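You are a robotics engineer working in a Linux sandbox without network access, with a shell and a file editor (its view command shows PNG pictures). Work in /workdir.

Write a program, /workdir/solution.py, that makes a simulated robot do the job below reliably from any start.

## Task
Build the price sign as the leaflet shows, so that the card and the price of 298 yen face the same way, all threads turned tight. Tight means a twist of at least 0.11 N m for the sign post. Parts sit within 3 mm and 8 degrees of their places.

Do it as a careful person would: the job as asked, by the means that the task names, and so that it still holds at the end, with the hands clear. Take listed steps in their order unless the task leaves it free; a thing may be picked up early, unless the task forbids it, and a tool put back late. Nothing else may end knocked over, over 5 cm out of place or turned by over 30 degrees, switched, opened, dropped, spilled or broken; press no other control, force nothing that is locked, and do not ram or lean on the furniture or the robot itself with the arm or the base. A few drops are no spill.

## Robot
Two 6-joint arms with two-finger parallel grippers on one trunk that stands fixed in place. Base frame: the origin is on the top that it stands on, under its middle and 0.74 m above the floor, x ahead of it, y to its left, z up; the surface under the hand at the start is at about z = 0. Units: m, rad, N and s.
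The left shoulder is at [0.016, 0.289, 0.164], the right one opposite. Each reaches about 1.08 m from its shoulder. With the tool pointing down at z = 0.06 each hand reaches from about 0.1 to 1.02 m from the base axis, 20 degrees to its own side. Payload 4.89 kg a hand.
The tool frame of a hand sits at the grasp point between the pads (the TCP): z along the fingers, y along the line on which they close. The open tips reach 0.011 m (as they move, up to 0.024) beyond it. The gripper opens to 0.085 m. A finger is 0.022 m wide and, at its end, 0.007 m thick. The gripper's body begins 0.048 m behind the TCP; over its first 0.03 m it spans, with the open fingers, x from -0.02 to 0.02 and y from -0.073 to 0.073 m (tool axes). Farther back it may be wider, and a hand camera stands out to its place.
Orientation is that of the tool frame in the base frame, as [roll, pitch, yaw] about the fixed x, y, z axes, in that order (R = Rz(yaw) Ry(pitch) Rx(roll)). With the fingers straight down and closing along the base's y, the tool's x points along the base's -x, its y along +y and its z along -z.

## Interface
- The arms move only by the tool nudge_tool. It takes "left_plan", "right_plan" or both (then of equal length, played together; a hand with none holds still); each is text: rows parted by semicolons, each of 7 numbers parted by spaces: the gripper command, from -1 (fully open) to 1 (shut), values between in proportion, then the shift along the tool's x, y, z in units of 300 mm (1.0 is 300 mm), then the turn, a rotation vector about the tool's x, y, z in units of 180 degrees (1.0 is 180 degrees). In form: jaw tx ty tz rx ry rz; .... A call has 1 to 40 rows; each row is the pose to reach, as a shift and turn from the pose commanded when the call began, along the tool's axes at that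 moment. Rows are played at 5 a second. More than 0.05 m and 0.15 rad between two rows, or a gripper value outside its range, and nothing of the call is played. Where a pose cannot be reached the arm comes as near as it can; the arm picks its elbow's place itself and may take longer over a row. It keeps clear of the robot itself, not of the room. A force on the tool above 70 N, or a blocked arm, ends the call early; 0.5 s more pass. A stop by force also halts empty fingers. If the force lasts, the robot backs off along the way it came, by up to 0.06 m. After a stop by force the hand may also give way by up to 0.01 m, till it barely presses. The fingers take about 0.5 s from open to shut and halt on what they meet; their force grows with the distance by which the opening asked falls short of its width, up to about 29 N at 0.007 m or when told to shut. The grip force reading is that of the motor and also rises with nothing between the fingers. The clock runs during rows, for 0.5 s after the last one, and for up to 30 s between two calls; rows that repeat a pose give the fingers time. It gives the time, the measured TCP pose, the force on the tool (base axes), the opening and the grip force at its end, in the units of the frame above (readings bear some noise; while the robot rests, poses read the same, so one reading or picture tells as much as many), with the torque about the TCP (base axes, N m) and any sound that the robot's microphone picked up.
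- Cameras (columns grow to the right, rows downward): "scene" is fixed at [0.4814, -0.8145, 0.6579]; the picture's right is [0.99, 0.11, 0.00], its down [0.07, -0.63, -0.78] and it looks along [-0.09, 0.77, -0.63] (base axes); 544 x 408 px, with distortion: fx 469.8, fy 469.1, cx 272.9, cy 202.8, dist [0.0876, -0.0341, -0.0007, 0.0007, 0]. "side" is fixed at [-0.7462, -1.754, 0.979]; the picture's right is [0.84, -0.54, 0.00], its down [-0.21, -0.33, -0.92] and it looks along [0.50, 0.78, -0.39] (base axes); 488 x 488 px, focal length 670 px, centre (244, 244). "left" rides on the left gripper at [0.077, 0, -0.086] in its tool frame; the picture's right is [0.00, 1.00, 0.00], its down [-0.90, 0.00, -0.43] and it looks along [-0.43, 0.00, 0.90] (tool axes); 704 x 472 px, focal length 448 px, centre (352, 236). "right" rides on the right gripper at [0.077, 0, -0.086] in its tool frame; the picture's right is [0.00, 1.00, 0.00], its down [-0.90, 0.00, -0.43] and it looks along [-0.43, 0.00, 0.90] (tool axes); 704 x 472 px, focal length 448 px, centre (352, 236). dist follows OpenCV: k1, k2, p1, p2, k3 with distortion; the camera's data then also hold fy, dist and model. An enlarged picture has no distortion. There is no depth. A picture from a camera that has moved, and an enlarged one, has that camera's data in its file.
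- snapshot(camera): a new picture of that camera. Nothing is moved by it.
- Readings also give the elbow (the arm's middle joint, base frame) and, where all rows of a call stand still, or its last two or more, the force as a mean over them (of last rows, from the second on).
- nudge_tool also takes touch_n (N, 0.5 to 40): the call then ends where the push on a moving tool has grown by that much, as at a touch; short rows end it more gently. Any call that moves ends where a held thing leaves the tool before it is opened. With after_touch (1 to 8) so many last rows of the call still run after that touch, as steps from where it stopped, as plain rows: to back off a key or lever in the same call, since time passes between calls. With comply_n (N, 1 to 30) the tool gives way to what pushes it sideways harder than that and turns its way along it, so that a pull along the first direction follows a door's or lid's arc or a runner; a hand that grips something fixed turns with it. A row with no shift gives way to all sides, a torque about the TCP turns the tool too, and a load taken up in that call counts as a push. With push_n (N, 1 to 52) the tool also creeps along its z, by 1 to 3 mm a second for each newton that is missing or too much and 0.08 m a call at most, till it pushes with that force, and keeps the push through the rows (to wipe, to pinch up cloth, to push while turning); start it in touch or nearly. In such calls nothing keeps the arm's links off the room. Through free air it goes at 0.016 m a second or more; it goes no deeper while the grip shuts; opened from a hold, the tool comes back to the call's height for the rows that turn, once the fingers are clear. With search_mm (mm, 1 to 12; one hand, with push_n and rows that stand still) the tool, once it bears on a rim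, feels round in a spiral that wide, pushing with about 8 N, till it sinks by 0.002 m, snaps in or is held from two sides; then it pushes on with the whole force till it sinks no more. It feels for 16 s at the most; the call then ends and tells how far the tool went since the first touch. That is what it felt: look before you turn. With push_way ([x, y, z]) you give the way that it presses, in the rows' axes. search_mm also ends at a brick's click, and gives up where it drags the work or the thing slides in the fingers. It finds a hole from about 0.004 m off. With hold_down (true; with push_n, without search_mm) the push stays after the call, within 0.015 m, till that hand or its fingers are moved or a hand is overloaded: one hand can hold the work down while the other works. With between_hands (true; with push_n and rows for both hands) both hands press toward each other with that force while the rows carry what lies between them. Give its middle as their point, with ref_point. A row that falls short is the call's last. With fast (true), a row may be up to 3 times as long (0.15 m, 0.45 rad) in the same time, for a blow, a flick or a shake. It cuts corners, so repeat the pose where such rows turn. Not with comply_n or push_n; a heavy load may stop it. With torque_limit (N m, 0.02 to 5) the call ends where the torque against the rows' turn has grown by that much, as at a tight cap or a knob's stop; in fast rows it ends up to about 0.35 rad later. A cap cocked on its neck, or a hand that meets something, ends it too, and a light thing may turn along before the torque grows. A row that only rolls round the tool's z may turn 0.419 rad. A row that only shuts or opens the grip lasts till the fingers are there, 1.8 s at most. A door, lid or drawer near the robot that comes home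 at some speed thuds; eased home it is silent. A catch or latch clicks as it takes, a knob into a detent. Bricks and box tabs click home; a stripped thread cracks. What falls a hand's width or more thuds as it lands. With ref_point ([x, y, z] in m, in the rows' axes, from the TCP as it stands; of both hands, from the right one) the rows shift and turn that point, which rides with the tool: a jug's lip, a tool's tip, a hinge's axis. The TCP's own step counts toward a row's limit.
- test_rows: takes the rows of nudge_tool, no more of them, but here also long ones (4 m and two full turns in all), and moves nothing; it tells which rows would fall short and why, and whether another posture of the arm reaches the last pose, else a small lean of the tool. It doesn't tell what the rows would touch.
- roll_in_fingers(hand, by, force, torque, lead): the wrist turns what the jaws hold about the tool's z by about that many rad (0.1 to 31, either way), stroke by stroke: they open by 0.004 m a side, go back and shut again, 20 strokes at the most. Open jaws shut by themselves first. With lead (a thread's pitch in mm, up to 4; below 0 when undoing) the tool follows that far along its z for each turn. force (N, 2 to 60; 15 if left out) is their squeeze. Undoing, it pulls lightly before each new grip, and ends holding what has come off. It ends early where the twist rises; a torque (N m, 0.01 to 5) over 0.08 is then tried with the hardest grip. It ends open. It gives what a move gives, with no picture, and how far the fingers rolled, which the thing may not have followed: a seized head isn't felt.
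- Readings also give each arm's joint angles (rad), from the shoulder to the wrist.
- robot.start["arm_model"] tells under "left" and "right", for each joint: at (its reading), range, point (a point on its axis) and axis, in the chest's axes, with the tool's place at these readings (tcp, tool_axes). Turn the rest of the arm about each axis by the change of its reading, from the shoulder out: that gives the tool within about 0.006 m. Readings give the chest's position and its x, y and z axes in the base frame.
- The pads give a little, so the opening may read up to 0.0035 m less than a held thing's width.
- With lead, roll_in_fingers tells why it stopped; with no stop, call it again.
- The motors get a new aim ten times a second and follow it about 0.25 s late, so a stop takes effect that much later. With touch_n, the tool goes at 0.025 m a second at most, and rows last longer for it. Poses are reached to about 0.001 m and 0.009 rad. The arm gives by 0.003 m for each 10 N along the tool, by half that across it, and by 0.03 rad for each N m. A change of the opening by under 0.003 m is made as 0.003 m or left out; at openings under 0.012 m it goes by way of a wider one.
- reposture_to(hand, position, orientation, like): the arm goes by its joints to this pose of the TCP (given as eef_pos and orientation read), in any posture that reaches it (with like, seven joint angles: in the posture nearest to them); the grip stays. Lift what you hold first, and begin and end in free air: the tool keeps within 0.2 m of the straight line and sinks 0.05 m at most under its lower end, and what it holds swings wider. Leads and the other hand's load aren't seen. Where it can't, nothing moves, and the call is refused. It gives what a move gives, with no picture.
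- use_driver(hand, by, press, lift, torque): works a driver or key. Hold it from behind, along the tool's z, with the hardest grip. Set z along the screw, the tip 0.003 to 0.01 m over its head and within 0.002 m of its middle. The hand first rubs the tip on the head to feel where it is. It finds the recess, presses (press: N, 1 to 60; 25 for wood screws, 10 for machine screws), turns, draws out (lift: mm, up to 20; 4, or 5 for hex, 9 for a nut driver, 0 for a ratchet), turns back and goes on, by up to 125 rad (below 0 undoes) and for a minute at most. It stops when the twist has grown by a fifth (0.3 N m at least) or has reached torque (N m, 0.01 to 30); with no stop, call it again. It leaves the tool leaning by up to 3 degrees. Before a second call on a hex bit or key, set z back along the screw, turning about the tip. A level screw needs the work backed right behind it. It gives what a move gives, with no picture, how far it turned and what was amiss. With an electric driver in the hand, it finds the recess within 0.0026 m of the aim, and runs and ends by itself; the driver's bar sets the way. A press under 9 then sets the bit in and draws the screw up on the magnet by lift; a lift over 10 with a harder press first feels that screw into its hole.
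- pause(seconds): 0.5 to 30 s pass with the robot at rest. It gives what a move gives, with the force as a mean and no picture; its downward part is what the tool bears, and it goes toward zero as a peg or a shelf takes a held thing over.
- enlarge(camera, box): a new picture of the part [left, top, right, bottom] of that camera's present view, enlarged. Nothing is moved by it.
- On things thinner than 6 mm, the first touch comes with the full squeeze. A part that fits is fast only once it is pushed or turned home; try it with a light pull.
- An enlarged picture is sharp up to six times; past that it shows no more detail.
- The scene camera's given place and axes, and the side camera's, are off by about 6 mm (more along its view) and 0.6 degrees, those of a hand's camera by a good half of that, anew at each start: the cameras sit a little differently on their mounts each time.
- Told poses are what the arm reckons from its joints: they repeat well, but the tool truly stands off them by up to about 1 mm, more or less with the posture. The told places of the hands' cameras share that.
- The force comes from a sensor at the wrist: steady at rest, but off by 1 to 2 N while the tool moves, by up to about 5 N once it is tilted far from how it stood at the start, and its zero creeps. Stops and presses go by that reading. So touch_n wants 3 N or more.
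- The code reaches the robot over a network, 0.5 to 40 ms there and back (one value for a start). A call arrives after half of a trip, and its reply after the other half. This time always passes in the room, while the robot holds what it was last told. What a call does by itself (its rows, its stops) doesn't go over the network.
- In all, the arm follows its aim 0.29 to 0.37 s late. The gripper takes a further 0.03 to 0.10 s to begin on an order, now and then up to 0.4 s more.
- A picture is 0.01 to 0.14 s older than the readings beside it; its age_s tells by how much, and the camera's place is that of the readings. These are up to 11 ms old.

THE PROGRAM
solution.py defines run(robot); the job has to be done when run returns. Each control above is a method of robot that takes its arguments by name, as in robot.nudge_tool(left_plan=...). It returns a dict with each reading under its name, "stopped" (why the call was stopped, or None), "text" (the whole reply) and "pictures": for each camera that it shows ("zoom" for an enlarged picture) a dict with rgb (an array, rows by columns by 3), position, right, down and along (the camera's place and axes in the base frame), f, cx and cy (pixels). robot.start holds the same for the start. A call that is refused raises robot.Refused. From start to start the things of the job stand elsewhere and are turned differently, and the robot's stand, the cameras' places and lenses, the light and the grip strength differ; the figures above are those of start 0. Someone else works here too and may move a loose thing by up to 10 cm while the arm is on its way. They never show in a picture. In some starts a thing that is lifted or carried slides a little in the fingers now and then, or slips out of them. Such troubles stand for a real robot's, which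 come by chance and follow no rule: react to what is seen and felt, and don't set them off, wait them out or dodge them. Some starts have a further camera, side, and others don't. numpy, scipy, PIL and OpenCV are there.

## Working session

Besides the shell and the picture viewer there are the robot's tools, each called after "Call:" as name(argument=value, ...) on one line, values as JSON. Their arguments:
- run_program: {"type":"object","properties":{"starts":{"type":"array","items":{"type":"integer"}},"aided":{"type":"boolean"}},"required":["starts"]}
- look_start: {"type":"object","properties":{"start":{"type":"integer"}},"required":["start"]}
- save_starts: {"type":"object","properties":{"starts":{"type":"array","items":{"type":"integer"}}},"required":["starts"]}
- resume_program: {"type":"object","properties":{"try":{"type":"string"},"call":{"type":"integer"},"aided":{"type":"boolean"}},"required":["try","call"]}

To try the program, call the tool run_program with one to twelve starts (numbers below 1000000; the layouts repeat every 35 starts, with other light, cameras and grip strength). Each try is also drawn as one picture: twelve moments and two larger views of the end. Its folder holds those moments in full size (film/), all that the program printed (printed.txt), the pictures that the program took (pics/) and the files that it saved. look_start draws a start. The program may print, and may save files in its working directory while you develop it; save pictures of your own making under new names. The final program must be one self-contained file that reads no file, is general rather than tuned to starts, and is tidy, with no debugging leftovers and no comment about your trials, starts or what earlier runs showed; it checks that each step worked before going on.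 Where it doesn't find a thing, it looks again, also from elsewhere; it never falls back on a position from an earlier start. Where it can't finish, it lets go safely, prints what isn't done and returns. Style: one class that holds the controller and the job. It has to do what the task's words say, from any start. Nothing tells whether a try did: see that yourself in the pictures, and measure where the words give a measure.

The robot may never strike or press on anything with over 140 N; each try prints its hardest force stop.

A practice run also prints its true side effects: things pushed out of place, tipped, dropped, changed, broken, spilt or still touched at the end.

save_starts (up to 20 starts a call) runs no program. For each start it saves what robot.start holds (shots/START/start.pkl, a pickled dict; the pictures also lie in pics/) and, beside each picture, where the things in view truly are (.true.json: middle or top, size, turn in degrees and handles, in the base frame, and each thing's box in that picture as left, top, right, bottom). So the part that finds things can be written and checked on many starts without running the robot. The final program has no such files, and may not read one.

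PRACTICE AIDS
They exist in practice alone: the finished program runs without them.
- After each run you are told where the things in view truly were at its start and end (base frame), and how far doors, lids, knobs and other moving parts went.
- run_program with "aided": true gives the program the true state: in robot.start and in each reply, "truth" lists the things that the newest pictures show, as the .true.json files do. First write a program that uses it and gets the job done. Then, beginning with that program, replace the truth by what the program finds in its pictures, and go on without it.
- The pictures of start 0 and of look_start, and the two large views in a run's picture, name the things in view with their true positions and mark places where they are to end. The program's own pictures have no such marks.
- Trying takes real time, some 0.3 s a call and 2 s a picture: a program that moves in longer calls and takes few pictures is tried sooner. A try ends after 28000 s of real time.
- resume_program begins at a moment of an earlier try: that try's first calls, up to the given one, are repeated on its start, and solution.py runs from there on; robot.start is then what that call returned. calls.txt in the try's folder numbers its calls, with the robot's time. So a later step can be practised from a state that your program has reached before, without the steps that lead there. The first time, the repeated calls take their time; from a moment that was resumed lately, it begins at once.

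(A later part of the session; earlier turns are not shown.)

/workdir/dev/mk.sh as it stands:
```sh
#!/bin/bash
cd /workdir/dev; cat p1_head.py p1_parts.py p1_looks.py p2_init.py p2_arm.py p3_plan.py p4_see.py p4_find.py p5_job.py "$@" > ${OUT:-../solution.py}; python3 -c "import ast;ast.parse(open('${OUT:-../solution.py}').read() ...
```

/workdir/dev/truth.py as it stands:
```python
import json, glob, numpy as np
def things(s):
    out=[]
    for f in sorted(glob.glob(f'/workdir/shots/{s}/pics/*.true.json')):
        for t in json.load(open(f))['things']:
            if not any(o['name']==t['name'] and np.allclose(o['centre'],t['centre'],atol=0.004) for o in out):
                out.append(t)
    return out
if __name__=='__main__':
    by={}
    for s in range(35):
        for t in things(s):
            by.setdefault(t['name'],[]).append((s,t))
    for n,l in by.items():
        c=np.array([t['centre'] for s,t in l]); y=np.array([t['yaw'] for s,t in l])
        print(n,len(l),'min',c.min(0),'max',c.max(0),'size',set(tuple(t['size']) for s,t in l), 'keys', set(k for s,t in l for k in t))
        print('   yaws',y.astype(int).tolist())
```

```bash
cd /workdir/dev; cat x_log.py x_drop.py x_exp.py lg.sh off.py dry.py sub.py
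```

```text
import pickle, traceback, time
NAMES = {'sign foot': 'foot', 'sign post': 'post', 'black price rail': 'black rail', 'red card rail': 'red rail', 'two tile': 'tile 2', 'nine tile': 'tile 9', 'eight tile': 'tile 8', 'five tile': 'tile 5',
         'yen tile': 'tile yen', 'spacer tube': 'tube', 'red end cap': 'cap', 'croquette card': 'card', 'orange offer flag': 'flag', 'peg block': 'peg block', 'tile rack': 'tile rack', 'card rack': 'card rack', 'price sign leaflet': 'leaflet'}
def true_thing(t):
    name = NAMES.get(t['name'])
    if name is None: return None
    pose = flat(*t['centre'][:2], t['foot_top_z'][0], np.radians(t['yaw']))
    if name == 'leaflet': pose = pose @ shift(y=-0.0965)
    return Record(name=name, kind='tile' if name.startswith('tile ') and name != 'tile rack' else name, pose=pose, seat=None, holder=None, grip=None, tilt=t['tilt'], centre=np.array(t['centre']))
def mm(v): return '[' + ' '.join('%.1f' % (a * 1000) for a in np.ravel(v)) + ']'
class Spy:
    def __init__(s, robot): s.r = robot; s.start = robot.start; s.truth = []; s.n = 0
    def __getattr__(s, name):
        def call(**k):
            out = getattr(s.r, name)(**k); s.n += 1
            if name in ('snapshot', 'enlarge'): s.truth = out.get('truth') or []
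            s.last = out
            return out
        return call
class Logged(SignBuilder):
    def __init__(self, robot):
        super().__init__(Spy(robot)); self.n = 0; self.logf = open('log.txt', 'w'); self.tag = 'survey'
    def log(self, *a): print('%.0f c%d v%d' % (self.reading['clock'], self.robot.n, self.n - 1), *a, file=self.logf, flush=True)
    def true(self, kind, pose): return min([t for t in map(true_thing, self.robot.truth) if t and t.kind == kind], key=lambda t: np.linalg.norm((t.pose - pose)[:3, 3]), default=None)
    def err(self, kind, pose):
        t = self.true(kind, pose)
        return '' if t is None else 'true-est %s tilt %s' % (mm(pose[:3, :3].T @ (t.centre - moved(pose, [0, 0, self.corners(kind)[:, 2].max() / 2]))), t.tilt)
    def picture(self, hand, window=None):
        v = super().picture(hand, window); name = 'v%03d_%s' % (self.n, self.tag.replace(' ', '')); self.n += 1
        cv2.imwrite(name + '.png', v.rgb[:, :, ::-1].astype(np.uint8))
        strip = lambda t: {k: (vars(x) if k == 'pinch' and x else getattr(x, 'name', 1) if isinstance(x, Record) else x) for k, x in vars(t).items() if k != 'first'}
        pickle.dump(dict(hand=hand, tool=v.tool, f=v.f, cx=v.centre[0] + .5, cy=v.centre[1] + .5, opening=self.opening(hand), other_opening=self.opening(OTHER[hand]), aims={h: self.tool(h) for h in HANDS},
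            things=[strip(t) for t in self.things], held=self.held[self.busy] and strip(self.held[self.busy]), busy=self.busy, truth=self.robot.truth, mounts=self.mounts, greys=self.greys), open(name + '.pkl', 'wb'))
        return v
    def tagged(self, tag, f, *a):
        old, self.tag = self.tag, tag
        try: return f(*a)
        finally: self.tag = old
    def fit(self, *a, **k):
        self.last = super().fit(*a, **k); self.fits.append(self.last); return self.last
    fits = []
    def shares(self):
        s = ' '.join('%.2f/%d' % (f.share, f.count) for f in self.fits[-3:]); self.fits = []; return s
    def search(self, views, kind, *a):
        out = super().search(views, kind, *a); self.shares()
        not self.sign and (not out or out[0].share < 0.75 - 0.25 * (kind == 'leaflet')) and self.log('  search', kind, len(views), [('%.2f/%.2f' % (f.score, f.share), f.pose[:2, 3].round(3).tolist()) for f in out[:2]]); return out
    def read(self, parts):
        self.tagged('read', super().read, parts); self.log('read', self.shares(), [round(float(p.print.mean()), 2) for p in parts])
        pickle.dump([p.print for p in parts], open('print_%s.pk' % parts[0].kind, 'wb'))
    def seek(self, thing, places=()):
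        self.log('SEEK', thing.name); was = thing.pose
        self.tagged(thing.name + '_seek', super().seek, thing, places); self.shares()
        self.log('SOUGHT', thing.name, was[:3, 3].round(3), '->', thing.pose[:3, 3].round(3), 'up %.2f' % thing.pose[2, 2], 'on', thing.holder and thing.holder.name, self.err(thing.kind, thing.pose))
    def sightings(self, views, thing, *a):
        t = time.process_time(); out = list(super().sightings(views, thing, *a)); self.fits = []
        self.log('  sight', len(views), '%.0fs' % (time.process_time() - t), [('%.2f/%d' % (f.rating, f.count), f.pose[:3, 3].round(3).tolist(), round(f.pose[2, 2], 2)) for f in sorted(out, key=lambda f: -f.rating * (f.count > 25))[:1]]); return out
    def straighten(self, h, tool):
        self.tagged('straight', super().straighten, h, tool); self.log('  STRAIGHT', self.shares(), self.err('card', self.the('card').pose))
    def look_at_part(self, h, part):
        was = part.pose; self.fits = []; ok = self.tagged(part.name + '_look', super().look_at_part, h, part)
        self.log('  look', 'ok' if ok else 'NOTSEEN', self.shares(), mm((inverse(was) @ part.pose)[:2, 3]), self.err(part.kind, part.pose)); return ok
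    def take(self, part, target): return self.tagged(part.name + '_first', super().take, part, target)
    def put(self, h, place): return self.tagged(self.held[h].name + '_held', super().put, h, place)
    def find_load(self, view, h):
        part = self.held[h]; f = super().find_load(view, h); c = inverse(part.grip) @ f.grip; self.fits = []
        self.log('  load' if view.hand == h else '  side', '%.2f/%d' % (f.share, f.count), mm(c[[0, 2], 3]), '%.1fdeg' % np.degrees(rotation_vector(c)[1]), self.err(part.kind, self.tool(h) @ f.grip)); return f
    def second_look(self, h, place, final):
        n = self.n; self.tagged(self.held[h].name + '_side', super().second_look, h, place, final)
        if n == self.n: self.log('  NO SIDE VIEW')
    def feel_in(self, h):
        t = self.tool(h); super().feel_in(h); self.log('  FELT', mm((self.tool(h) - t)[:3, 3]), str(self.reading['stopped'])[29:90])
    def insert(self, h, goal, entry):
        ok = super().insert(h, goal, entry)
        if not ok: self.log('  INSERT FAILED')
        return ok
    def confirm(self, views, holder):
        was = holder.pose; ok = super().confirm(views, holder); f = self.last; self.fits = []
        self.log('  confirm', holder.name, 'ok' if ok else 'NO', '%.2f/%d w%.2f' % (f.share, f.count, f.worst), 'doubt', mm(f.doubt[:2]), mm((inverse(was) @ f.pose)[:2, 3]), self.err(holder.kind, f.pose)); return ok
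    def seek_holder(self, holder, views):
        self.log('SEEKHOLDER', holder.name); self.tagged('holder', super().seek_holder, holder, views)
    def choose_grasp(self, part, goal, stops=2):
        way = super().choose_grasp(part, goal, stops)
        way and stops == 2 and self.log('grasp', part.name, way.hand, 'tilt %.0f' % np.degrees(np.arccos(-way.grip[2, 2].clip(-1, 1))), 'w%.0f lean %.0f' % (way.pinch.width * 1000, np.degrees(np.arccos(-way.tool[2, 2].clip(-1, 1)))), 'gap %.3f' % way.gap, 'direct' if way.direct else 'ASIDE'); return way
    def play(self, hand, poses, **options):
        stopped = super().play(hand, poses, **options)
        if stopped and 'as much as was asked' not in stopped and 'search_mm' not in options: self.log('  STOP', stopped[:110])
        sound = {k: v for k, v in self.reading.items() if 'sound' in k or 'heard' in k or 'mic' in k}
        if sound: self.log('  SOUND', sound)
        return stopped
    def lower(self, h, goal, force):
        left = super().lower(h, goal, force); self.log('  lowered', force, 'left %.1f' % (left * 1000), '' if self.reading['stopped'] else 'NOSTOP'); return left
    def mean_twist(self, h, post, count):
        t = super().mean_twist(h, post, count); self.tw.append(t); return t
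    def tighten(self, post):
        self.tw = []
        try: super().tighten(post)
        finally: self.log('  tight', self.busy, ' '.join('%.2f' % (t - self.tw[0]) for t in self.tw[1:]))
    def run_down(self, h):
        z = self.tool(h)[2, 3]; super().run_down(h); self.log('  rundown', mm(self.tool(h)[2, 3] - z), self.reading['stopped'][:60])
    def check_seat(self, h, part):
        self.fits = []
        try: self.tagged(part.name + '_after', super().check_seat, h, part)
        finally: f = self.last; self.log('  SEAT', part.name, self.shares(), mm((inverse(part.pose) @ f.pose)[:3, 3]), self.err(part.kind, part.pose))
    def free_hands(self, target):
        super().free_hands(target)
def run(robot):
    b = Logged(robot); show = print
    globals()['print'] = lambda *a, **k: show(*a, **k) if k else b.log('TROUBLE', *a)
    try: b.build(); b.log('DONE cpu %.0f' % time.process_time())
    except Exception:
        b.log('FAIL', traceback.format_exc().splitlines()[-1], [l.split(', in ')[-1] + l.split('line')[1].split(',')[0] for l in traceback.format_exc().splitlines() if ', in ' in l])
        robot.pause(seconds=1); b.tag = 'fail'; b.picture(b.busy)
class Dropper(Logged):
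    def drop(self, part, seed):
        rng = np.random.default_rng(seed); step = next(s for s in STEPS if s[0] == part.name)
        target = Record(holder=self.sign, seat=shift(step[1], 0, step[2]), entry=step[3])
        hand, _ = self.take(part, target)
        for k in range(40):
            c = part.pose[:3, 3] + [*rng.normal(0, 0.012 + 0.003 * k, 2), 0.004]
            tool = shift(*c) @ turn(*(0.55 * unit(np.r_[rng.normal(size=2), 0]))) @ shift(*-part.pose[:3, 3]) @ self.aim[hand]
            load = np.pad(moved(tool @ part.grip, self.corners(part.kind)), ((0, 0), (0, 1)))
            if self.work_gap(hand, shift(z=0.01) @ tool, 0.06, None, part) > 0.003 and self.room_gap(load, part) > 0.003 - 0.01: break
        self.go(hand, shift(z=0.05) @ self.aim[hand]); self.go(hand, shift(z=0.06) @ tool); self.go(hand, shift(z=0.012) @ tool)
        self.move_fingers(hand, 0.06); self.log('DROPPED', part.name)
        return hand, target
class Exp(Dropper):
    def build(self):
        self.survey(); seed = int(self.things[1].pose[0, 3] * 1e5); parts = []
        for name in ('flag', 'cap', 'tube', 'post', 'tile 9'):
            part = [t for t in self.things if t.name == name][0]
            try: hand, target = self.drop(part, seed + len(parts))
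            except Trouble as e: self.log('TROUBLE', e); self.held = dict.fromkeys(HANDS); continue
            self.held[hand] = None; part.pose = self.at_height(part.pose, 0); parts.append(part)
            self.go(hand, shift(z=0.08) @ self.aim[hand]); views = []; self.tag = 'lost' + part.kind; self.things = [t for t in self.things if t is not part]
            for _ in islice(self.more_views(views, part.pose[:3, 3].copy()), 3): pass
            self.log('lost', name, part.pose[:2, 3].round(3), self.err(part.kind, part.pose))
Logged = Exp
#!/bin/bash
# notable lines of the logs of a run
for d in /workdir/runs/$1*; do echo "== $(basename $d)"; grep -E "TROUBLE|FAIL|DONE|SOUGHT|NOTSEEN| NO |FELT|ASIDE|STOP|tight|${2:-zzzz}" $d/log.txt | cut -d' ' -f2- | cut -c1-${W:-150} | uniq | head -${N:-25}; done
"""Offline harness: rebuilds views from saved pictures."""
import sys,pickle,glob,time; sys.path[:0]=['/workdir/dev']
from lib import *
from mont import montage
np.set_printoptions(precision=2,suppress=True,linewidth=220)
RUNS=sorted(glob.glob('/workdir/runs/013_*'))+[d for d in sorted(glob.glob('/workdir/runs/016_*')) if not d.endswith('start1')]
class Off(SignBuilder):
    def __init__(s,d,cal=True):
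        s.d=d; s.mounts=dict.fromkeys(HANDS,CAMERA); s.greys=dict.fromkeys(HANDS,np.full(3,140.)); s.things=[]; s.held=dict.fromkeys(HANDS); s.sign=None
        s.files=[f for f in sorted(glob.glob(d+'/v*.pkl')) if 'hand' in pickle.load(open(f,'rb'))]
        if cal:
            import os
            if cal!='new' and os.path.exists(d+'/cal.pk'): s.mounts,s.greys=pickle.load(open(d+'/cal.pk','rb')); return
            vs=[s.load(f) for f in s.files if 'survey' in f or 'fing' in f]
            s.cal={h:s.calibrate(h,[v for v in vs if v.hand==h]) for h in HANDS}
            pickle.dump((s.mounts,s.greys),open(d+'/cal.pk','wb'))
    def tool(s,h): return s.p['tool'] if h==s.p['hand'] else s.p['aims'][h]
    def opening(s,h): return s.p['opening'] if h==s.p['hand'] else s.p.get('other_opening',0.085)
    def load(s,f):
        s.p=p=pickle.load(open(f,'rb')); p['rgb']=cv2.imread(f[:-4]+'.png')[:,:,::-1]
        h=p['hand']; v=s.view_from(h,p['tool'],p['aims'][OTHER[h]],p['opening']); v.rgb=p['rgb'].astype(np.float32); v.f=p['f']; v.centre=np.array([p['cx'],p['cy']])-0.5; v.p=p; v.name=f.split('/')[-1][:-4]; v.truth=[t for t in map(true_thing,p['truth'] or []) if t]; return v
    def views(s,pat): return [s.load(f) for f in s.files if pat in f.split('/')[-1]]
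    def draw(s,v,kind,pose,things=(),im=None,col=(0,255,0),k=2):
        if im is None: im=cv2.resize(v.rgb[:,:,::-1].astype(np.uint8),None,fx=k,fy=k,interpolation=cv2.INTER_CUBIC)
        for tint,pts,ways in s.edges(v,kind,pose,list(things)):
            for u in s.project(v,moved(pose,pts)): cv2.circle(im,tuple(int(a) for a in ((u+0.5)*k-0.5)*16),16,col,-1,cv2.LINE_AA,4)
        return im
class Run(Off):
    """State as the program had it at a saved picture."""
    def __init__(s,d): super().__init__(d if '/' in d else '/workdir/runs/'+d,cal=False)
    def at(s,n):
        v=s.load([f for f in s.files if '/v%03d_'%n in f][0]); p=v.p; s.mounts,s.greys=p['mounts'],p['greys']
        s.things=[Record(**t) for t in p['things']]
        for t in s.things:
            t.pinch=Record(**t.pinch) if getattr(t,'pinch',None) else PINCHES.get(t.kind,[None])[0]
            t.holder=next((x for x in s.things if x.name==t.holder),None) if t.holder else None
        s.held=dict.fromkeys(HANDS); s.part=None
        if p['held']: s.part=s.held[p['busy']]=min([t for t in s.things if t.name==p['held']['name']],key=lambda t:np.abs(t.pose-p['held']['pose']).sum())
        s.sign=s.things[0] if s.things else None; return v
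    def get(s,name): return [t for t in s.things if t.name==name][0]
    def show(s,v,things,k=1,box=None,poses={}):
        im=None
        for t in things: im=s.draw(v,t.kind,poses.get(t.name,t.pose),[x for x in s.things if x is not t],im,k=k)
        if im is None: im=cv2.resize(v.rgb[:,:,::-1].astype(np.uint8),None,fx=k,fy=k)
        cv2.putText(im,v.name,(4,16),0,0.55,(255,0,255),1); return im
"""Kinematic dry run of the planner on the saved layouts."""
import sys,time,pickle,os; sys.path[:0]=['/workdir/dev']
from lib import *
import lib
from truth import things
FOOT=pickle.load(open('/workdir/dev/foot.pkl','rb'))
class Dry(SignBuilder):
    def __init__(s,st):
        s.st=st; s.reading=pickle.load(open(f'/workdir/shots/{st}/start.pkl','rb'))
        s.aim={h:SignBuilder.tool(s,h) for h in HANDS}; s.tool=lambda h:s.aim[h]
        super().__init__(Record(start=s.reading)); s.t=0; s.notes=[]; lib.print=lambda m:s.notes.append('!'+m[:-15]); s.swing=0
    def opening(s,h): return s.held[h].pinch.width if s.held[h] else (1-s.jaw[h])/2*FULL_OPENING
    def play(s,h,poses,**o):
        s.t+=len(poses)*0.2+0.6; s.aim[h]=poses[-1]
        if s.held[h]: s.held[h].pose=s.aim[h]@s.held[h].grip
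    def lower(s,h,goal,f): s.play(h,[shift(z=0.004*(s.held[h].kind=='post' and goal[2,3]==0.01))@goal@inverse(s.held[h].grip)]); return 0
    def picture(s,h,window=None): return s.view_from(h,s.aim[h],s.aim[OTHER[h]],0.085)
    def look_at_part(s,*a): return True
    confirm=straighten=read=check_seat=run_down=seek=look_at_part
    def on_card(s,view,goal,*a): return goal
    def look_at_load(s,v,h):
        p=s.held[h]
        if s.swing and p.kind in RAILS and not hasattr(p,'swung'): P=shift(z=0.016); p.grip=p.grip@P@turn(y=s.swing)@inverse(P); p.swung=1; p.pose=s.aim[h]@p.grip
        return p.kind not in (*RAILS,'card')
    def locate_with_load(s,*a): return Record(share=0)
    def find_load(s,*a): s.sided=True; return Record(share=0)
    def second_look(s,h,*a):
        s.sided=False; super().second_look(h,*a)
        if not s.sided: s.notes.append('noside '+s.held[h].name)
    def mean_twist(s,*a): s.tw=getattr(s,'tw',0)+0.3; return s.tw
    def sleeve_grip(s,post):
        h,b,tool=super().sleeve_grip(post); g=min(s.work_gap(h,s.about(post,-a)@tool,0.045,s.park_pose(OTHER[h],b),post) for a in (0,0.3,0.6))
        if g<0.003: s.notes.append('sleeve %.3f'%g)
        return h,b,tool
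    def survey(s):
        for h in HANDS: s.aim[h]=s.park_pose(h,-0.9)
        L=[t for t in map(true_thing,things(s.st)) if t]; T={t.name:t for t in L}
        s.sign=s.add('foot',FOOT.get(s.st,flat(0.33,0.03,0,-np.pi/2))); s.headroom=0.12
        rack=s.add('tile rack',T['tile 8'].pose@shift(z=-0.006)); cr=s.add('card rack',T['card'].pose@shift(z=-0.006))
        posts=[t for t in L if t.kind=='post']; d=posts[1].pose[:2,3]-posts[0].pose[:2,3]
        pb=s.add('peg block',flat(*(posts[0].pose[:2,3]+d/2),0,np.arctan2(d[1],d[0])))
        for t in L:
            if t.kind in ('post','tube','cap','flag','leaflet',*RAILS): s.add(t.kind,t.pose,pb if t.kind=='post' else None,0.014)
        for x,m in zip(RACK_SLOTS,["yen","5","8","2","9"]): s.add('tile',rack.pose@shift(x,0,0.006),rack,0.014).name='tile '+m
        s.add('card',cr.pose@shift(z=0.006),cr,0.014)
    def why(s,w,part):
        g=part.pose@inverse(w.grip); h=w.hand; o=w.pinch.opening; out=[]
        for nm,t in (('at',g),('up',shift(z=0.03)@g),('off',s.stand_off(g))):
            a=s.arm_shape(h,t); gr=s.hand_shape(t,o); sp=np.vstack([gr,a.far]); ot=s.park_pose(OTHER[h],w.park); b=s.arm_shape(OTHER[h],ot); mv=np.vstack([a.near[9:],a.middle,a.far,gr]); H=sp[:,2]-sp[:,3]
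            out+=[(s.gap_between(sp,a.near)-0.033,nm+'-self'),(s.gap_between(gr[-3:],a.middle)-0.01,nm+'-cam'),(s.gap_between(mv,TRUNK)-0.01,nm+'-trunk'),(s.gap_between(mv,np.vstack([b.near,b.middle,b.far]))-0.05,nm+'-other'),(H[FINGER_BEADS:].min()-0.008,nm+'-table')]
            out+=[((s.distance_to(x,sp[:,:3])-sp[:,3]).min()-0.003-0.012*(x.kind=='leaflet'),nm+'-'+x.name) for x in s.things if x is not part]
        return min(out)[1]
    def choose_grasp(s,part,goal,stops=2):
        w=super().choose_grasp(part,goal,stops)
        if stops<2 or not w: return w
        tl=np.degrees(np.arccos(-w.grip[2,2].clip(-1,1)))
        if not w.direct or w.gap<0.001: s.notes.append('%s:%s%.0f%s%s'%(part.name,w.hand[0],tl,'' if w.direct else ' ASIDE',' gap %.3f %s'%(w.gap,s.why(w,part)) if w.gap<0.001 else ''))
        return w
if __name__=='__main__':
  for st in map(int,sys.argv[2:]):
    d=Dry(st); t0=time.time(); d.swing=float(sys.argv[1])
    try: d.build(); r='ok'
    except Trouble as e: r='FAIL '+str(e)
    n=[x for i,x in enumerate(d.notes) if x not in d.notes[:i]]
    print(st,r,'cpu %.0f'%(time.time()-t0),'; '.join(n),flush=True)
def sub(f,a,b):
    s=open(f).read(); assert s.count(a)==1,(f,a,s.count(a)); open(f,'w').write(s.replace(a,b))
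def cut(f,a,b,new):
    s=open(f).read(); i=s.index(a); j=s.index(b,i+1) if b else len(s); open(f,'w').write(s[:i]+new+s[j:])
```

```bash
cd /workdir/dev; ./mk.sh x_log.py; OUT=lib.py ./mk.sh x_log.py; nproc; (for g in "0 1 2 3 4 5 6 7 8 9 10 11" "12 13 14 15 17 18 19 21 22 23" "24 25 26 27 28 30 31 32 33 34"; do OMP_NUM_THREADS=1 timeout 560 python3 dry.py 0 $g > dry_${g%% *}.txt 2>&1 & done; wait); cat dry_*.txt | cut -c1-220
```

```text
2
0 ok cpu 35 
1 ok cpu 35 tile 2:l45 gap -0.010 at-self; tile 9:l36 ASIDE; tile 8:l45 ASIDE gap -0.005 at-self
2 ok cpu 25 
3 ok cpu 36 tile yen:l45 ASIDE
4 ok cpu 31 tile 8:l36 ASIDE
5 ok cpu 25 black rail:l54 ASIDE
6 ok cpu 45 black rail:r24 ASIDE
7 ok cpu 24 
8 ok cpu 34 
9 ok cpu 29 
10 ok cpu 29 
11 ok cpu 30 tile yen:l36 ASIDE
12 ok cpu 42 
13 ok cpu 40 
14 ok cpu 35 tile yen:l0 gap -0.001 at-self
15 ok cpu 30 
17 ok cpu 43 tile 8:l0 gap -0.001 at-self; red rail:l0 ASIDE
18 ok cpu 35 
19 ok cpu 30 
21 ok cpu 43 flag:r36 ASIDE gap -0.008 at-self
22 ok cpu 32 tile yen:l36 ASIDE
23 ok cpu 31 tile 2:l0 gap -0.001 at-self; tile 9:l0 gap 0.001 at-self
24 ok cpu 42 red rail:r54 ASIDE
25 ok cpu 28 
26 ok cpu 32 
27 ok cpu 34 
28 ok cpu 34 
30 ok cpu 100 black rail:l24 ASIDE
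31 ok cpu 38 
32 ok cpu 29 
33 ok cpu 32 tile yen:l63 ASIDE
34 ok cpu 23 cap:l0 gap 0.001 up-red rail
```

```bash
cd /workdir; ls -t runs | head -3; tail -8 solution.py | cut -c1-160; grep -c Dropper solution.py
```

```text
024_start21
024_start3
024_start12
        super().free_hands(target)
def run(robot):
    b = Logged(robot); show = print
    globals()['print'] = lambda *a, **k: show(*a, **k) if k else b.log('TROUBLE', *a)
    try: b.build(); b.log('DONE cpu %.0f' % time.process_time())
    except Exception:
        b.log('FAIL', traceback.format_exc().splitlines()[-1], [l.split(', in ')[-1] + l.split('line')[1].split(',')[0] for l in traceback.format_exc().splitlin
        robot.pause(seconds=1); b.tag = 'fail'; b.picture(b.busy)
0
```

Call:
run_program(starts=[1,4,6,11,16,21,30,33,34,20,29,23], aided=true)

```text
start 1: the program ran to its end; ended at 843 s after 262 calls; force stops 0; side effects: none; picture: runs/025_start1/film.png
truly, at the start (base frame, m): spacer tube middle [0.141, -0.2, 0.026], turned -151.0 degrees; red end cap middle [0.122, 0.128, 0.013], turned 9.0 degrees; spacer tube middle [0.187, 0.076, 0.026], turned -74.0 degrees; red end cap middle [0.381, -0.367, 0.013], turned -15.0 degrees; black price rail middle [0.015, 0.214, 0.011], turned 72.0 degrees; red card rail middle [0.207, -0.197, 0.011], turned -89.0 degrees; eight tile middle [0.249, 0.43, 0.034], turned -102.0 degrees; two tile middle [0.238, 0.381, 0.034], turned -102.0 degrees; nine tile middle [0.228, 0.332, 0.034], turned -102.0 degrees; croquette card middle [0.502, 0.392, 0.051], turned -92.0 degrees; orange offer flag middle [0.349, -0.306, 0.033], turned 156.0 degrees; sign post middle [0.34, -0.088, 0.088], turned 83.0 degrees; sign post middle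 [0.33, -0.167, 0.088], turned 83.0 degrees; price sign leaflet middle [0.531, -0.1, 0.133], turned -88.0 degrees; card rack middle [0.503, 0.392, 0.01], turned -92.0 degrees; peg block middle [0.335, -0.127, 0.012], turned -97.0 degrees
truly, at the end (base frame, m): spacer tube middle [0.141, -0.2, 0.026], turned -151.0 degrees; red end cap middle [0.122, 0.128, 0.013], turned 9.0 degrees; spacer tube middle [0.187, 0.076, 0.026], turned -74.0 degrees; red end cap middle [0.381, -0.367, 0.013], turned -15.0 degrees; black price rail middle [0.31, 0.11, 0.061], turned -90.0 degrees; red card rail middle [0.207, -0.197, 0.011], turned -89.0 degrees; yen tile middle [0.27, 0.527, 0.034], turned -102.0 degrees; eight tile middle [0.249, 0.43, 0.034], turned -102.0 degrees; two tile middle [0.238, 0.381, 0.034], turned -102.0 degrees; nine tile middle [0.228, 0.332, 0.034], turned -102.0 degrees; croquette card middle [0.502, 0.392, 0.051], turned -92.0 degrees; orange offer flag middle [0.349, -0.306, 0.033], turned 156.0 degrees; sign post middle [0.31, 0.215, 0.086], turned 106.0 degrees; sign post middle [0.31, 0.005, 0.086], turned 123.0 degrees; tile rack middle [0.249, 0.43, 0.01], turned -102.0 degrees; five tile middle [0.259, 0.478, 0.034], turned -102.0 degrees

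start 4: the program ran to its end; ended at 180 s after 55 calls; force stops 0; side effects: none; picture: runs/025_start4/film.png
truly, at the start (base frame, m): spacer tube middle [0.15, -0.054, 0.026], turned -14.0 degrees; red end cap middle [0.304, -0.169, 0.013], turned -166.0 degrees; spacer tube middle [0.355, -0.321, 0.026], turned 109.0 degrees; red end cap middle [0.46, 0.009, 0.013], turned -157.0 degrees; black price rail middle [0.099, 0.203, 0.011], turned 32.0 degrees; red card rail middle [0.249, -0.024, 0.011], turned -92.0 degrees; yen tile middle [0.233, 0.542, 0.034], turned -75.0 degrees; eight tile middle [0.259, 0.445, 0.034], turned -75.0 degrees; two tile middle [0.273, 0.397, 0.034], turned -75.0 degrees; nine tile middle [0.286, 0.349, 0.034], turned -75.0 degrees; croquette card middle [0.431, 0.412, 0.051], turned -123.0 degrees; orange offer flag middle [0.327, -0.112, 0.033], turned -37.0 degrees; sign post middle [0.442, -0.126, 0.088], turned 92.0 degrees; sign post middle [0.444, -0.206, 0.088], turned 92.0 degrees; price sign leaflet middle [0.62, -0.037, 0.133], turned -98.0 degrees; sign foot middle [0.36, 0.11, 0.011], turned -90.0 degrees
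truly, at the end (base frame, m): spacer tube middle [0.15, -0.054, 0.026], turned -14.0 degrees; red end cap middle [0.304, -0.169, 0.013], turned -166.0 degrees; spacer tube middle [0.355, -0.321, 0.026], turned 109.0 degrees; red end cap middle [0.46, 0.009, 0.013], turned -157.0 degrees; black price rail middle [0.099, 0.203, 0.011], turned 32.0 degrees; red card rail middle [0.249, -0.024, 0.011], turned -92.0 degrees; yen tile middle [0.233, 0.542, 0.034], turned -75.0 degrees; eight tile middle [0.259, 0.445, 0.034], turned -75.0 degrees; two tile middle [0.273, 0.397, 0.034], turned -75.0 degrees; nine tile middle [0.286, 0.349, 0.034], turned -75.0 degrees; croquette card middle [0.431, 0.412, 0.051], turned -123.0 degrees; orange offer flag middle [0.327, -0.112, 0.033], turned -37.0 degrees; sign post middle [0.442, -0.126, 0.088], turned 92.0 degrees; sign post middle [0.444, -0.206, 0.088], turned 92.0 degrees; tasting cup middle [0.18, -0.68, 0.025], turned 90.0 degrees; tasting cup middle [0.262, -0.68, 0.025], turned 90.0 degrees

start 6: the program ran to its end; ended at 906 s after 385 calls; force stops 0; side effects: none; picture: runs/025_start6/film.png
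truly, at the start (base frame, m): spacer tube middle [0.306, -0.256, 0.026], turned 98.0 degrees; red end cap middle [0.439, -0.278, 0.013], turned -179.0 degrees; spacer tube middle [0.371, -0.331, 0.026], turned -123.0 degrees; red end cap middle [0.294, -0.094, 0.013], turned -112.0 degrees; black price rail middle [0.241, 0.335, 0.011], turned -87.0 degrees; red card rail middle [0.445, 0.189, 0.011], turned -86.0 degrees; yen tile middle [0.35, 0.526, 0.034], turned -92.0 degrees; eight tile middle [0.346, 0.426, 0.034], turned -92.0 degrees; two tile middle [0.344, 0.376, 0.034], turned -92.0 degrees; nine tile middle [0.342, 0.326, 0.034], turned -92.0 degrees; croquette card middle [0.436, 0.429, 0.051], turned -87.0 degrees; orange offer flag middle [0.294, -0.323, 0.033], turned -50.0 degrees; sign post middle [0.414, -0.134, 0.088], turned 114.0 degrees; sign post middle [0.446, -0.207, 0.088], turned 114.0 degrees; price sign leaflet middle [0.639, -0.103, 0.133], turned -87.0 degrees; peg block middle [0.43, -0.171, 0.012], turned -66.0 degrees
truly, at the end (base frame, m): spacer tube middle [0.36, 0.216, 0.098], turned 99.0 degrees; red end cap middle [0.359, 0.005, 0.159], turned 151.0 degrees; spacer tube middle [0.359, 0.005, 0.098], turned -154.0 degrees; red end cap middle [0.36, 0.215, 0.159], turned -143.0 degrees; black price rail middle [0.359, 0.111, 0.061], turned 90.0 degrees; red card rail middle [0.36, 0.11, 0.135], turned -90.0 degrees; yen tile middle [0.36, 0.046, 0.084], turned -90.0 degrees; eight tile middle [0.359, 0.089, 0.084], turned -90.0 degrees; two tile middle [0.359, 0.175, 0.084], turned -90.0 degrees; nine tile middle [0.359, 0.132, 0.084], turned -90.0 degrees; croquette card middle [0.359, 0.11, 0.175], turned -90.0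 degrees; orange offer flag middle [0.358, 0.111, 0.241], turned 90.0 degrees; sign post middle [0.36, 0.215, 0.086], turned 149.0 degrees; sign post middle [0.359, 0.005, 0.086], turned 120.0 degrees; tasting cup middle [0.344, -0.68, 0.025], turned 90.0 degrees; clay teapot middle [0.193, -0.807, 0.032], turned 0.0 degrees

start 11: the program ran to its end; ended at 1090 s after 476 calls; force stops 0; side effects: none; picture: runs/025_start11/film.png
truly, at the start (base frame, m): spacer tube middle [0.463, -0.297, 0.026], turned 2.0 degrees; red end cap middle [0.354, -0.223, 0.013], turned -172.0 degrees; spacer tube middle [0.336, -0.296, 0.026], turned 31.0 degrees; red end cap middle [0.253, -0.346, 0.013], turned 51.0 degrees; black price rail middle [0.245, -0.009, 0.011], turned 72.0 degrees; red card rail middle [0.084, -0.2, 0.011], turned 12.0 degrees; yen tile middle [0.235, 0.368, 0.034], turned -93.0 degrees; eight tile middle [0.229, 0.268, 0.034], turned -93.0 degrees; two tile middle [0.226, 0.218, 0.034], turned -93.0 degrees; nine tile middle [0.224, 0.168, 0.034], turned -93.0 degrees; croquette card middle [0.516, 0.294, 0.051], turned -102.0 degrees; orange offer flag middle [0.134, -0.304, 0.033], turned 51.0 degrees; sign post middle [0.481, -0.121, 0.088], turned 87.0 degrees; sign post middle [0.477, -0.2, 0.088], turned 87.0 degrees; card rack middle [0.517, 0.294, 0.01], turned -102.0 degrees; price sign leaflet middle [0.646, -0.112, 0.133], turned -88.0 degrees
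truly, at the end (base frame, m): spacer tube middle [0.36, -0.095, 0.098], turned 2.0 degrees; red end cap middle [0.359, 0.115, 0.159], turned 159.0 degrees; spacer tube middle [0.36, 0.115, 0.098], turned 31.0 degrees; red end cap middle [0.36, -0.095, 0.159], turned 111.0 degrees; black price rail middle [0.359, 0.011, 0.061], turned 90.0 degrees; red card rail middle [0.359, 0.01, 0.135], turned -90.0 degrees; yen tile middle [0.359, -0.053, 0.084], turned -90.0 degrees; eight tile middle [0.359, -0.01, 0.084], turned -90.0 degrees; two tile middle [0.359, 0.075, 0.084], turned -90.0 degrees; nine tile middle [0.359, 0.033, 0.084], turned -90.0 degrees; croquette card middle [0.36, 0.01, 0.175], turned -90.0 degrees; orange offer flag middle [0.36, 0.011, 0.241], turned 90.0 degrees; sign post middle [0.359, 0.115, 0.086], turned 89.0 degrees; sign post middle [0.359, -0.095, 0.086], turned 60.0 degrees; tasting cup middle [0.344, -0.78, 0.025], turned 90.0 degrees; tasting cup middle [0.262, -0.78, 0.025], turned 90.0 degrees

start 16: the program ran to its end; ended at 204 s after 55 calls; force stops 0; side effects: none; picture: runs/025_start16/film.png
truly, at the start (base frame, m): spacer tube middle [0.519, -0.328, 0.026], turned -165.0 degrees; red end cap middle [0.224, -0.478, 0.013], turned -58.0 degrees; spacer tube middle [0.286, -0.095, 0.026], turned 107.0 degrees; red end cap middle [0.271, -0.261, 0.013], turned 117.0 degrees; black price rail middle [0.211, 0.025, 0.011], turned -101.0 degrees; red card rail middle [0.198, -0.247, 0.011], turned 102.0 degrees; yen tile middle [0.306, 0.295, 0.034], turned -83.0 degrees; eight tile middle [0.319, 0.195, 0.034], turned -83.0 degrees; two tile middle [0.325, 0.146, 0.034], turned -83.0 degrees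; nine tile middle [0.331, 0.096, 0.034], turned -83.0 degrees; croquette card middle [0.468, 0.202, 0.051], turned -95.0 degrees; orange offer flag middle [0.168, -0.515, 0.033], turned -92.0 degrees; sign post middle [0.443, -0.357, 0.088], turned 72.0 degrees; sign post middle [0.418, -0.433, 0.088], turned 72.0 degrees; price sign leaflet middle [0.652, -0.294, 0.133], turned -88.0 degrees; card rack middle [0.469, 0.201, 0.01], turned -95.0 degrees
truly, at the end (base frame, m): spacer tube middle [0.519, -0.328, 0.026], turned -165.0 degrees; red end cap middle [0.224, -0.478, 0.013], turned -58.0 degrees; spacer tube middle [0.286, -0.095, 0.026], turned 107.0 degrees; red end cap middle [0.271, -0.261, 0.013], turned 117.0 degrees; black price rail middle [0.211, 0.025, 0.011], turned -101.0 degrees; red card rail middle [0.198, -0.247, 0.011], turned 102.0 degrees; yen tile middle [0.306, 0.295, 0.034], turned -83.0 degrees; eight tile middle [0.319, 0.195, 0.034], turned -83.0 degrees; two tile middle [0.325, 0.146, 0.034], turned -83.0 degrees; nine tile middle [0.331, 0.096, 0.034], turned -83.0 degrees; croquette card middle [0.468, 0.202, 0.051], turned -95.0 degrees; orange offer flag middle [0.168, -0.515, 0.033], turned -92.0 degrees; sign post middle [0.443, -0.357, 0.088], turned 72.0 degrees; sign post middle [0.418, -0.433, 0.088], turned 72.0 degrees; five tile middle [0.312, 0.245, 0.034], turned -83.0 degrees

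start 21: the program ran to its end; ended at 1073 s after 429 calls; force stops 0; side effects: none; picture: runs/025_start21/film.png
truly, at the start (base frame, m): spacer tube middle [0.387, -0.502, 0.026], turned 98.0 degrees; red end cap middle [0.317, -0.153, 0.013], turned -6.0 degrees; spacer tube middle [0.254, -0.151, 0.026], turned 158.0 degrees; red end cap middle [0.283, -0.314, 0.013], turned -80.0 degrees; black price rail middle [0.244, 0.077, 0.011], turned -91.0 degrees; red card rail middle [0.178, 0.084, 0.011], turned -82.0 degrees; yen tile middle [0.346, 0.404, 0.034], turned -96.0 degrees; eight tile middle [0.336, 0.304, 0.034], turned -96.0 degrees; two tile middle [0.331, 0.254, 0.034], turned -96.0 degrees; nine tile middle [0.326, 0.205, 0.034], turned -96.0 degrees; croquette card middle [0.489, 0.328, 0.051], turned -93.0 degrees; orange offer flag middle [0.179, -0.411, 0.033], turned -119.0 degrees; sign post middle [0.423, -0.266, 0.088], turned 104.0 degrees; sign post middle [0.442, -0.344, 0.088], turned 104.0 degrees; price sign leaflet middle [0.627, -0.167, 0.133], turned -99.0 degrees; peg block middle [0.432, -0.305, 0.012], turned -76.0 degrees
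truly, at the end (base frame, m): spacer tube middle [0.359, -0.095, 0.098], turned -171.0 degrees; red end cap middle [0.359, 0.115, 0.159], turned 174.0 degrees; spacer tube middle [0.359, 0.115, 0.098], turned 162.0 degrees; red end cap middle [0.359, -0.095, 0.159], turned 10.0 degrees; black price rail middle [0.36, 0.011, 0.061], turned -90.0 degrees; red card rail middle [0.36, 0.01, 0.135], turned -90.0 degrees; yen tile middle [0.36, -0.053, 0.084], turned -90.0 degrees; eight tile middle [0.359, -0.011, 0.084], turned -90.0 degrees; two tile middle [0.36, 0.075, 0.084], turned -90.0 degrees; nine tile middle [0.36, 0.032, 0.084], turned -90.0 degrees; croquette card middle [0.359, 0.01, 0.175], turned -90.0 degrees; orange offer flag middle [0.36, 0.009, 0.241], turned -90.0 degrees; sign post middle [0.359, 0.115, 0.086], turned 123.0 degrees; sign post middle [0.359, -0.095, 0.086], turned 150.0 degrees; tasting cup middle [0.344, -0.78, 0.025], turned 90.0 degrees; tasting cup middle [0.262, -0.78, 0.025], turned 90.0 degrees

start 30: the program ran to its end; ended at 173 s after 57 calls; force stops 0; side effects: none; picture: runs/025_start30/film.png
truly, at the start (base frame, m): spacer tube middle [0.428, -0.112, 0.026], turned 144.0 degrees; red end cap middle [0.142, -0.061, 0.013], turned -153.0 degrees; spacer tube middle [0.357, -0.431, 0.026], turned -126.0 degrees; red end cap middle [0.238, -0.238, 0.013], turned 175.0 degrees; black price rail middle [0.204, 0.306, 0.011], turned 110.0 degrees; red card rail middle [0.233, -0.003, 0.011], turned -99.0 degrees; yen tile middle [0.314, 0.462, 0.034], turned -87.0 degrees; eight tile middle [0.32, 0.362, 0.034], turned -87.0 degrees; two tile middle [0.322, 0.312, 0.034], turned -87.0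 degrees; nine tile middle [0.325, 0.262, 0.034], turned -87.0 degrees; croquette card middle [0.431, 0.357, 0.051], turned -100.0 degrees; orange offer flag middle [0.196, -0.371, 0.033], turned -90.0 degrees; sign post middle [0.367, -0.217, 0.088], turned 104.0 degrees; sign post middle [0.387, -0.294, 0.088], turned 104.0 degrees; price sign leaflet middle [0.591, -0.093, 0.133], turned -90.0 degrees; card rack middle [0.432, 0.357, 0.01], turned -100.0 degrees
truly, at the end (base frame, m): spacer tube middle [0.428, -0.112, 0.026], turned 144.0 degrees; red end cap middle [0.142, -0.061, 0.013], turned -153.0 degrees; spacer tube middle [0.357, -0.431, 0.026], turned -126.0 degrees; red end cap middle [0.238, -0.238, 0.013], turned 175.0 degrees; black price rail middle [0.204, 0.306, 0.011], turned 110.0 degrees; red card rail middle [0.233, -0.003, 0.011], turned -99.0 degrees; yen tile middle [0.314, 0.462, 0.034], turned -87.0 degrees; eight tile middle [0.32, 0.362, 0.034], turned -87.0 degrees; two tile middle [0.322, 0.312, 0.034], turned -87.0 degrees; nine tile middle [0.325, 0.262, 0.034], turned -87.0 degrees; croquette card middle [0.431, 0.357, 0.051], turned -100.0 degrees; orange offer flag middle [0.196, -0.371, 0.033], turned -90.0 degrees; sign post middle [0.367, -0.217, 0.088], turned 104.0 degrees; sign post middle [0.387, -0.294, 0.088], turned 104.0 degrees

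start 33: the program ran to its end; ended at 929 s after 364 calls; force stops 0; side effects: none; picture: runs/025_start33/film.png
truly, at the start (base frame, m): spacer tube middle [0.253, 0.051, 0.026], turned -77.0 degrees; red end cap middle [0.397, -0.105, 0.013], turned -92.0 degrees; spacer tube middle [0.397, -0.373, 0.026], turned 122.0 degrees; red end cap middle [0.193, -0.378, 0.013], turned -149.0 degrees; black price rail middle [0.136, 0.037, 0.011], turned 73.0 degrees; red card rail middle [0.245, -0.152, 0.011], turned -105.0 degrees; yen tile middle [0.246, 0.422, 0.034], turned -97.0 degrees; eight tile middle [0.234, 0.323, 0.034], turned -97.0 degrees; two tile middle [0.228, 0.273, 0.034], turned -97.0 degrees; nine tile middle [0.222, 0.224, 0.034], turned -97.0 degrees; croquette card middle [0.494, 0.236, 0.051], turned -62.0 degrees; orange offer flag middle [0.226, -0.317, 0.033], turned -113.0 degrees; sign post middle [0.346, -0.19, 0.088], turned 94.0 degrees; sign post middle [0.352, -0.269, 0.088], turned 94.0 degrees; card rack middle [0.495, 0.236, 0.01], turned -62.0 degrees; price sign leaflet middle [0.597, -0.14, 0.133], turned -92.0 degrees
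truly, at the end (base frame, m): spacer tube middle [0.359, 0.166, 0.098], turned -106.0 degrees; red end cap middle [0.359, 0.166, 0.159], turned -92.0 degrees; spacer tube middle [0.359, -0.044, 0.098], turned 123.0 degrees; red end cap middle [0.36, -0.044, 0.159], turned 60.0 degrees; black price rail middle [0.359, 0.06, 0.061], turned 90.0 degrees; red card rail middle [0.359, 0.061, 0.135], turned -90.0 degrees; yen tile middle [0.36, -0.005, 0.084], turned -89.0 degrees; eight tile middle [0.359, 0.039, 0.084], turned -90.0 degrees; two tile middle [0.359, 0.124, 0.084], turned -90.0 degrees; nine tile middle [0.359, 0.081, 0.084], turned -90.0 degrees; croquette card middle [0.359, 0.061, 0.175], turned -90.0 degrees; orange offer flag middle [0.359, 0.06, 0.241], turned -90.0 degrees; sign post middle [0.359, 0.165, 0.086], turned 120.0 degrees; sign post middle [0.36, -0.045, 0.086], turned 127.0 degrees; tasting cup middle [0.344, -0.73, 0.025], turned 90.0 degrees; tasting cup middle [0.262, -0.73, 0.025], turned 90.0 degrees

start 34: the program ran to its end; ended at 194 s after 56 calls; force stops 0; side effects: none; picture: runs/025_start34/film.png
truly, at the start (base frame, m): spacer tube middle [0.114, -0.01, 0.026], turned -172.0 degrees; red end cap middle [0.298, -0.056, 0.013], turned 83.0 degrees; spacer tube middle [0.416, -0.315, 0.026], turned -115.0 degrees; red end cap middle [0.23, -0.235, 0.013], turned -45.0 degrees; black price rail middle [0.053, 0.191, 0.011], turned 9.0 degrees; red card rail middle [0.217, 0.106, 0.011], turned -97.0 degrees; yen tile middle [0.265, 0.497, 0.034], turned -85.0 degrees; eight tile middle [0.273, 0.398, 0.034], turned -85.0 degrees; two tile middle [0.277, 0.348, 0.034], turned -85.0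 degrees; nine tile middle [0.281, 0.298, 0.034], turned -85.0 degrees; croquette card middle [0.4, 0.406, 0.051], turned -67.0 degrees; orange offer flag middle [0.368, -0.327, 0.033], turned -74.0 degrees; sign post middle [0.318, -0.124, 0.088], turned 89.0 degrees; sign post middle [0.317, -0.204, 0.088], turned 89.0 degrees; price sign leaflet middle [0.589, -0.09, 0.133], turned -90.0 degrees; card rack middle [0.401, 0.406, 0.01], turned -67.0 degrees
truly, at the end (base frame, m): spacer tube middle [0.114, -0.01, 0.026], turned -172.0 degrees; red end cap middle [0.298, -0.056, 0.013], turned 83.0 degrees; spacer tube middle [0.416, -0.315, 0.026], turned -115.0 degrees; red end cap middle [0.23, -0.235, 0.013], turned -45.0 degrees; black price rail middle [0.053, 0.191, 0.011], turned 9.0 degrees; red card rail middle [0.217, 0.106, 0.011], turned -97.0 degrees; yen tile middle [0.265, 0.497, 0.034], turned -85.0 degrees; eight tile middle [0.273, 0.398, 0.034], turned -85.0 degrees; two tile middle [0.277, 0.348, 0.034], turned -85.0 degrees; nine tile middle [0.281, 0.298, 0.034], turned -85.0 degrees; croquette card middle [0.4, 0.406, 0.051], turned -67.0 degrees; orange offer flag middle [0.368, -0.327, 0.033], turned -74.0 degrees; sign post middle [0.318, -0.124, 0.088], turned 89.0 degrees; sign post middle [0.317, -0.204, 0.088], turned 89.0 degrees; tasting cup middle [0.212, -0.68, 0.025], turned 90.0 degrees; tasting cup middle [0.294, -0.68, 0.025], turned 90.0 degrees

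start 20: the program ran to its end; ended at 187 s after 55 calls; force stops 0; side effects: none; picture: runs/025_start20/film.png
truly, at the start (base frame, m): spacer tube middle [0.401, -0.127, 0.026], turned -150.0 degrees; red end cap middle [0.235, -0.185, 0.013], turned 26.0 degrees; spacer tube middle [0.322, -0.187, 0.026], turned -103.0 degrees; red end cap middle [0.306, -0.375, 0.013], turned 11.0 degrees; black price rail middle [0.181, 0.06, 0.011], turned 108.0 degrees; red card rail middle [0.464, 0.102, 0.011], turned -89.0 degrees; yen tile middle [0.286, 0.446, 0.034], turned -81.0 degrees; eight tile middle [0.301, 0.348, 0.034], turned -81.0 degrees; two tile middle [0.309, 0.298, 0.034], turned -81.0 degrees; nine tile middle [0.317, 0.249, 0.034], turned -81.0 degrees; croquette card middle [0.417, 0.352, 0.051], turned -105.0 degrees; orange offer flag middle [0.283, -0.312, 0.033], turned 96.0 degrees; sign post middle [0.487, -0.128, 0.088], turned 92.0 degrees; sign post middle [0.49, -0.208, 0.088], turned 92.0 degrees; price sign leaflet middle [0.64, -0.195, 0.133], turned -91.0 degrees; card rack middle [0.419, 0.352, 0.01], turned -105.0 degrees
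truly, at the end (base frame, m): spacer tube middle [0.401, -0.127, 0.026], turned -150.0 degrees; red end cap middle [0.235, -0.185, 0.013], turned 26.0 degrees; spacer tube middle [0.322, -0.187, 0.026], turned -103.0 degrees; red end cap middle [0.306, -0.375, 0.013], turned 11.0 degrees; black price rail middle [0.181, 0.06, 0.011], turned 108.0 degrees; red card rail middle [0.464, 0.102, 0.011], turned -89.0 degrees; yen tile middle [0.286, 0.446, 0.034], turned -81.0 degrees; eight tile middle [0.301, 0.348, 0.034], turned -81.0 degrees; two tile middle [0.309, 0.298, 0.034], turned -81.0 degrees; nine tile middle [0.317, 0.249, 0.034], turned -81.0 degrees; croquette card middle [0.417, 0.352, 0.051], turned -105.0 degrees; orange offer flag middle [0.283, -0.312, 0.033], turned 96.0 degrees; sign post middle [0.487, -0.128, 0.088], turned 92.0 degrees; sign post middle [0.49, -0.208, 0.088], turned 92.0 degrees; tasting cup middle [0.426, -0.73, 0.025], turned 90.0 degrees; tasting cup middle [0.344, -0.73, 0.025], turned 90.0 degrees

start 29: the program ran to its end; ended at 873 s after 359 calls; force stops 0; side effects: none; picture: runs/025_start29/film.png
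truly, at the start (base frame, m): spacer tube middle [0.145, -0.175, 0.026], turned -44.0 degrees; red end cap middle [0.198, -0.311, 0.013], turned -62.0 degrees; spacer tube middle [0.279, -0.266, 0.026], turned 6.0 degrees; red end cap middle [0.234, -0.378, 0.013], turned -24.0 degrees; black price rail middle [0.243, 0.104, 0.011], turned 89.0 degrees; red card rail middle [0.169, 0.033, 0.011], turned 93.0 degrees; yen tile middle [0.306, 0.41, 0.034], turned -89.0 degrees; eight tile middle [0.308, 0.31, 0.034], turned -89.0 degrees; two tile middle [0.309, 0.26, 0.034], turned -89.0 degrees; nine tile middle [0.31, 0.21, 0.034], turned -89.0 degrees; croquette card middle [0.427, 0.287, 0.051], turned -60.0 degrees; orange offer flag middle [0.395, -0.52, 0.033], turned -115.0 degrees; sign post middle [0.373, -0.206, 0.088], turned 104.0 degrees; sign post middle [0.392, -0.284, 0.088], turned 104.0 degrees; price sign leaflet middle [0.637, -0.187, 0.133], turned -83.0 degrees; card rack middle [0.428, 0.287, 0.01], turned -60.0 degrees
truly, at the end (base frame, m): spacer tube middle [0.36, 0.115, 0.098], turned -45.0 degrees; red end cap middle [0.36, 0.115, 0.159], turned -32.0 degrees; spacer tube middle [0.358, -0.095, 0.098], turned 6.0 degrees; red end cap middle [0.358, -0.095, 0.159], turned 66.0 degrees; black price rail middle [0.358, 0.01, 0.061], turned 89.0 degrees; red card rail middle [0.359, 0.01, 0.135], turned 89.0 degrees; yen tile middle [0.358, -0.054, 0.084], turned -90.0 degrees; eight tile middle [0.358, -0.012, 0.084], turned -90.0 degrees; two tile middle [0.359, 0.074, 0.084], turned -91.0 degrees; nine tile middle [0.359, 0.032, 0.084], turned -91.0 degrees; croquette card middle [0.359, 0.01, 0.175], turned -91.0 degrees; orange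 offer flag middle [0.359, 0.01, 0.241], turned 89.0 degrees; sign post middle [0.36, 0.115, 0.086], turned 120.0 degrees; sign post middle [0.358, -0.095, 0.086], turned 88.0 degrees; tasting cup middle [0.344, -0.78, 0.025], turned 90.0 degrees; tasting cup middle [0.262, -0.78, 0.025], turned 90.0 degrees

start 23: the program ran to its end; ended at 855 s after 348 calls; force stops 0; side effects: none; picture: runs/025_start23/film.png
truly, at the start (base frame, m): spacer tube middle [0.233, 0.035, 0.026], turned 19.0 degrees; red end cap middle [0.274, 0.118, 0.013], turned -133.0 degrees; spacer tube middle [0.299, -0.293, 0.026], turned -43.0 degrees; red end cap middle [0.364, -0.374, 0.013], turned 20.0 degrees; black price rail middle [0.471, 0.153, 0.011], turned -103.0 degrees; red card rail middle [0.223, -0.263, 0.011], turned -95.0 degrees; yen tile middle [0.322, 0.507, 0.034], turned -108.0 degrees; eight tile middle [0.291, 0.412, 0.034], turned -108.0 degrees; two tile middle [0.276, 0.364, 0.034], turned -108.0 degrees; nine tile middle [0.261, 0.317, 0.034], turned -108.0 degrees; croquette card middle [0.422, 0.404, 0.051], turned -85.0 degrees; orange offer flag middle [0.278, -0.089, 0.033], turned -107.0 degrees; sign post middle [0.422, -0.084, 0.088], turned 88.0 degrees; sign post middle [0.419, -0.164, 0.088], turned 88.0 degrees; price sign leaflet middle [0.644, -0.041, 0.133], turned -87.0 degrees; card rack middle [0.423, 0.404, 0.01], turned -85.0 degrees
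truly, at the end (base frame, m): spacer tube middle [0.359, 0.215, 0.098], turned 17.0 degrees; red end cap middle [0.359, 0.215, 0.159], turned 167.0 degrees; spacer tube middle [0.36, 0.005, 0.098], turned -44.0 degrees; red end cap middle [0.36, 0.005, 0.159], turned -40.0 degrees; black price rail middle [0.359, 0.111, 0.061], turned -90.0 degrees; red card rail middle [0.359, 0.11, 0.135], turned -90.0 degrees; yen tile middle [0.36, 0.047, 0.084], turned -90.0 degrees; eight tile middle [0.359, 0.089, 0.084], turned -90.0 degrees; two tile middle [0.359, 0.175, 0.084], turned -90.0 degrees; nine tile middle [0.359, 0.132, 0.084], turned -90.0 degrees; croquette card middle [0.359, 0.11, 0.175], turned -90.0 degrees; orange offer flag middle [0.358, 0.111, 0.241], turned -90.0 degrees; sign post middle [0.359, 0.215, 0.086], turned 120.0 degrees; sign post middle [0.36, 0.005, 0.086], turned 120.0 degrees; tasting cup middle [0.344, -0.68, 0.025], turned 90.0 degrees; clay teapot middle [0.193, -0.807, 0.032], turned 0.0 degrees
```

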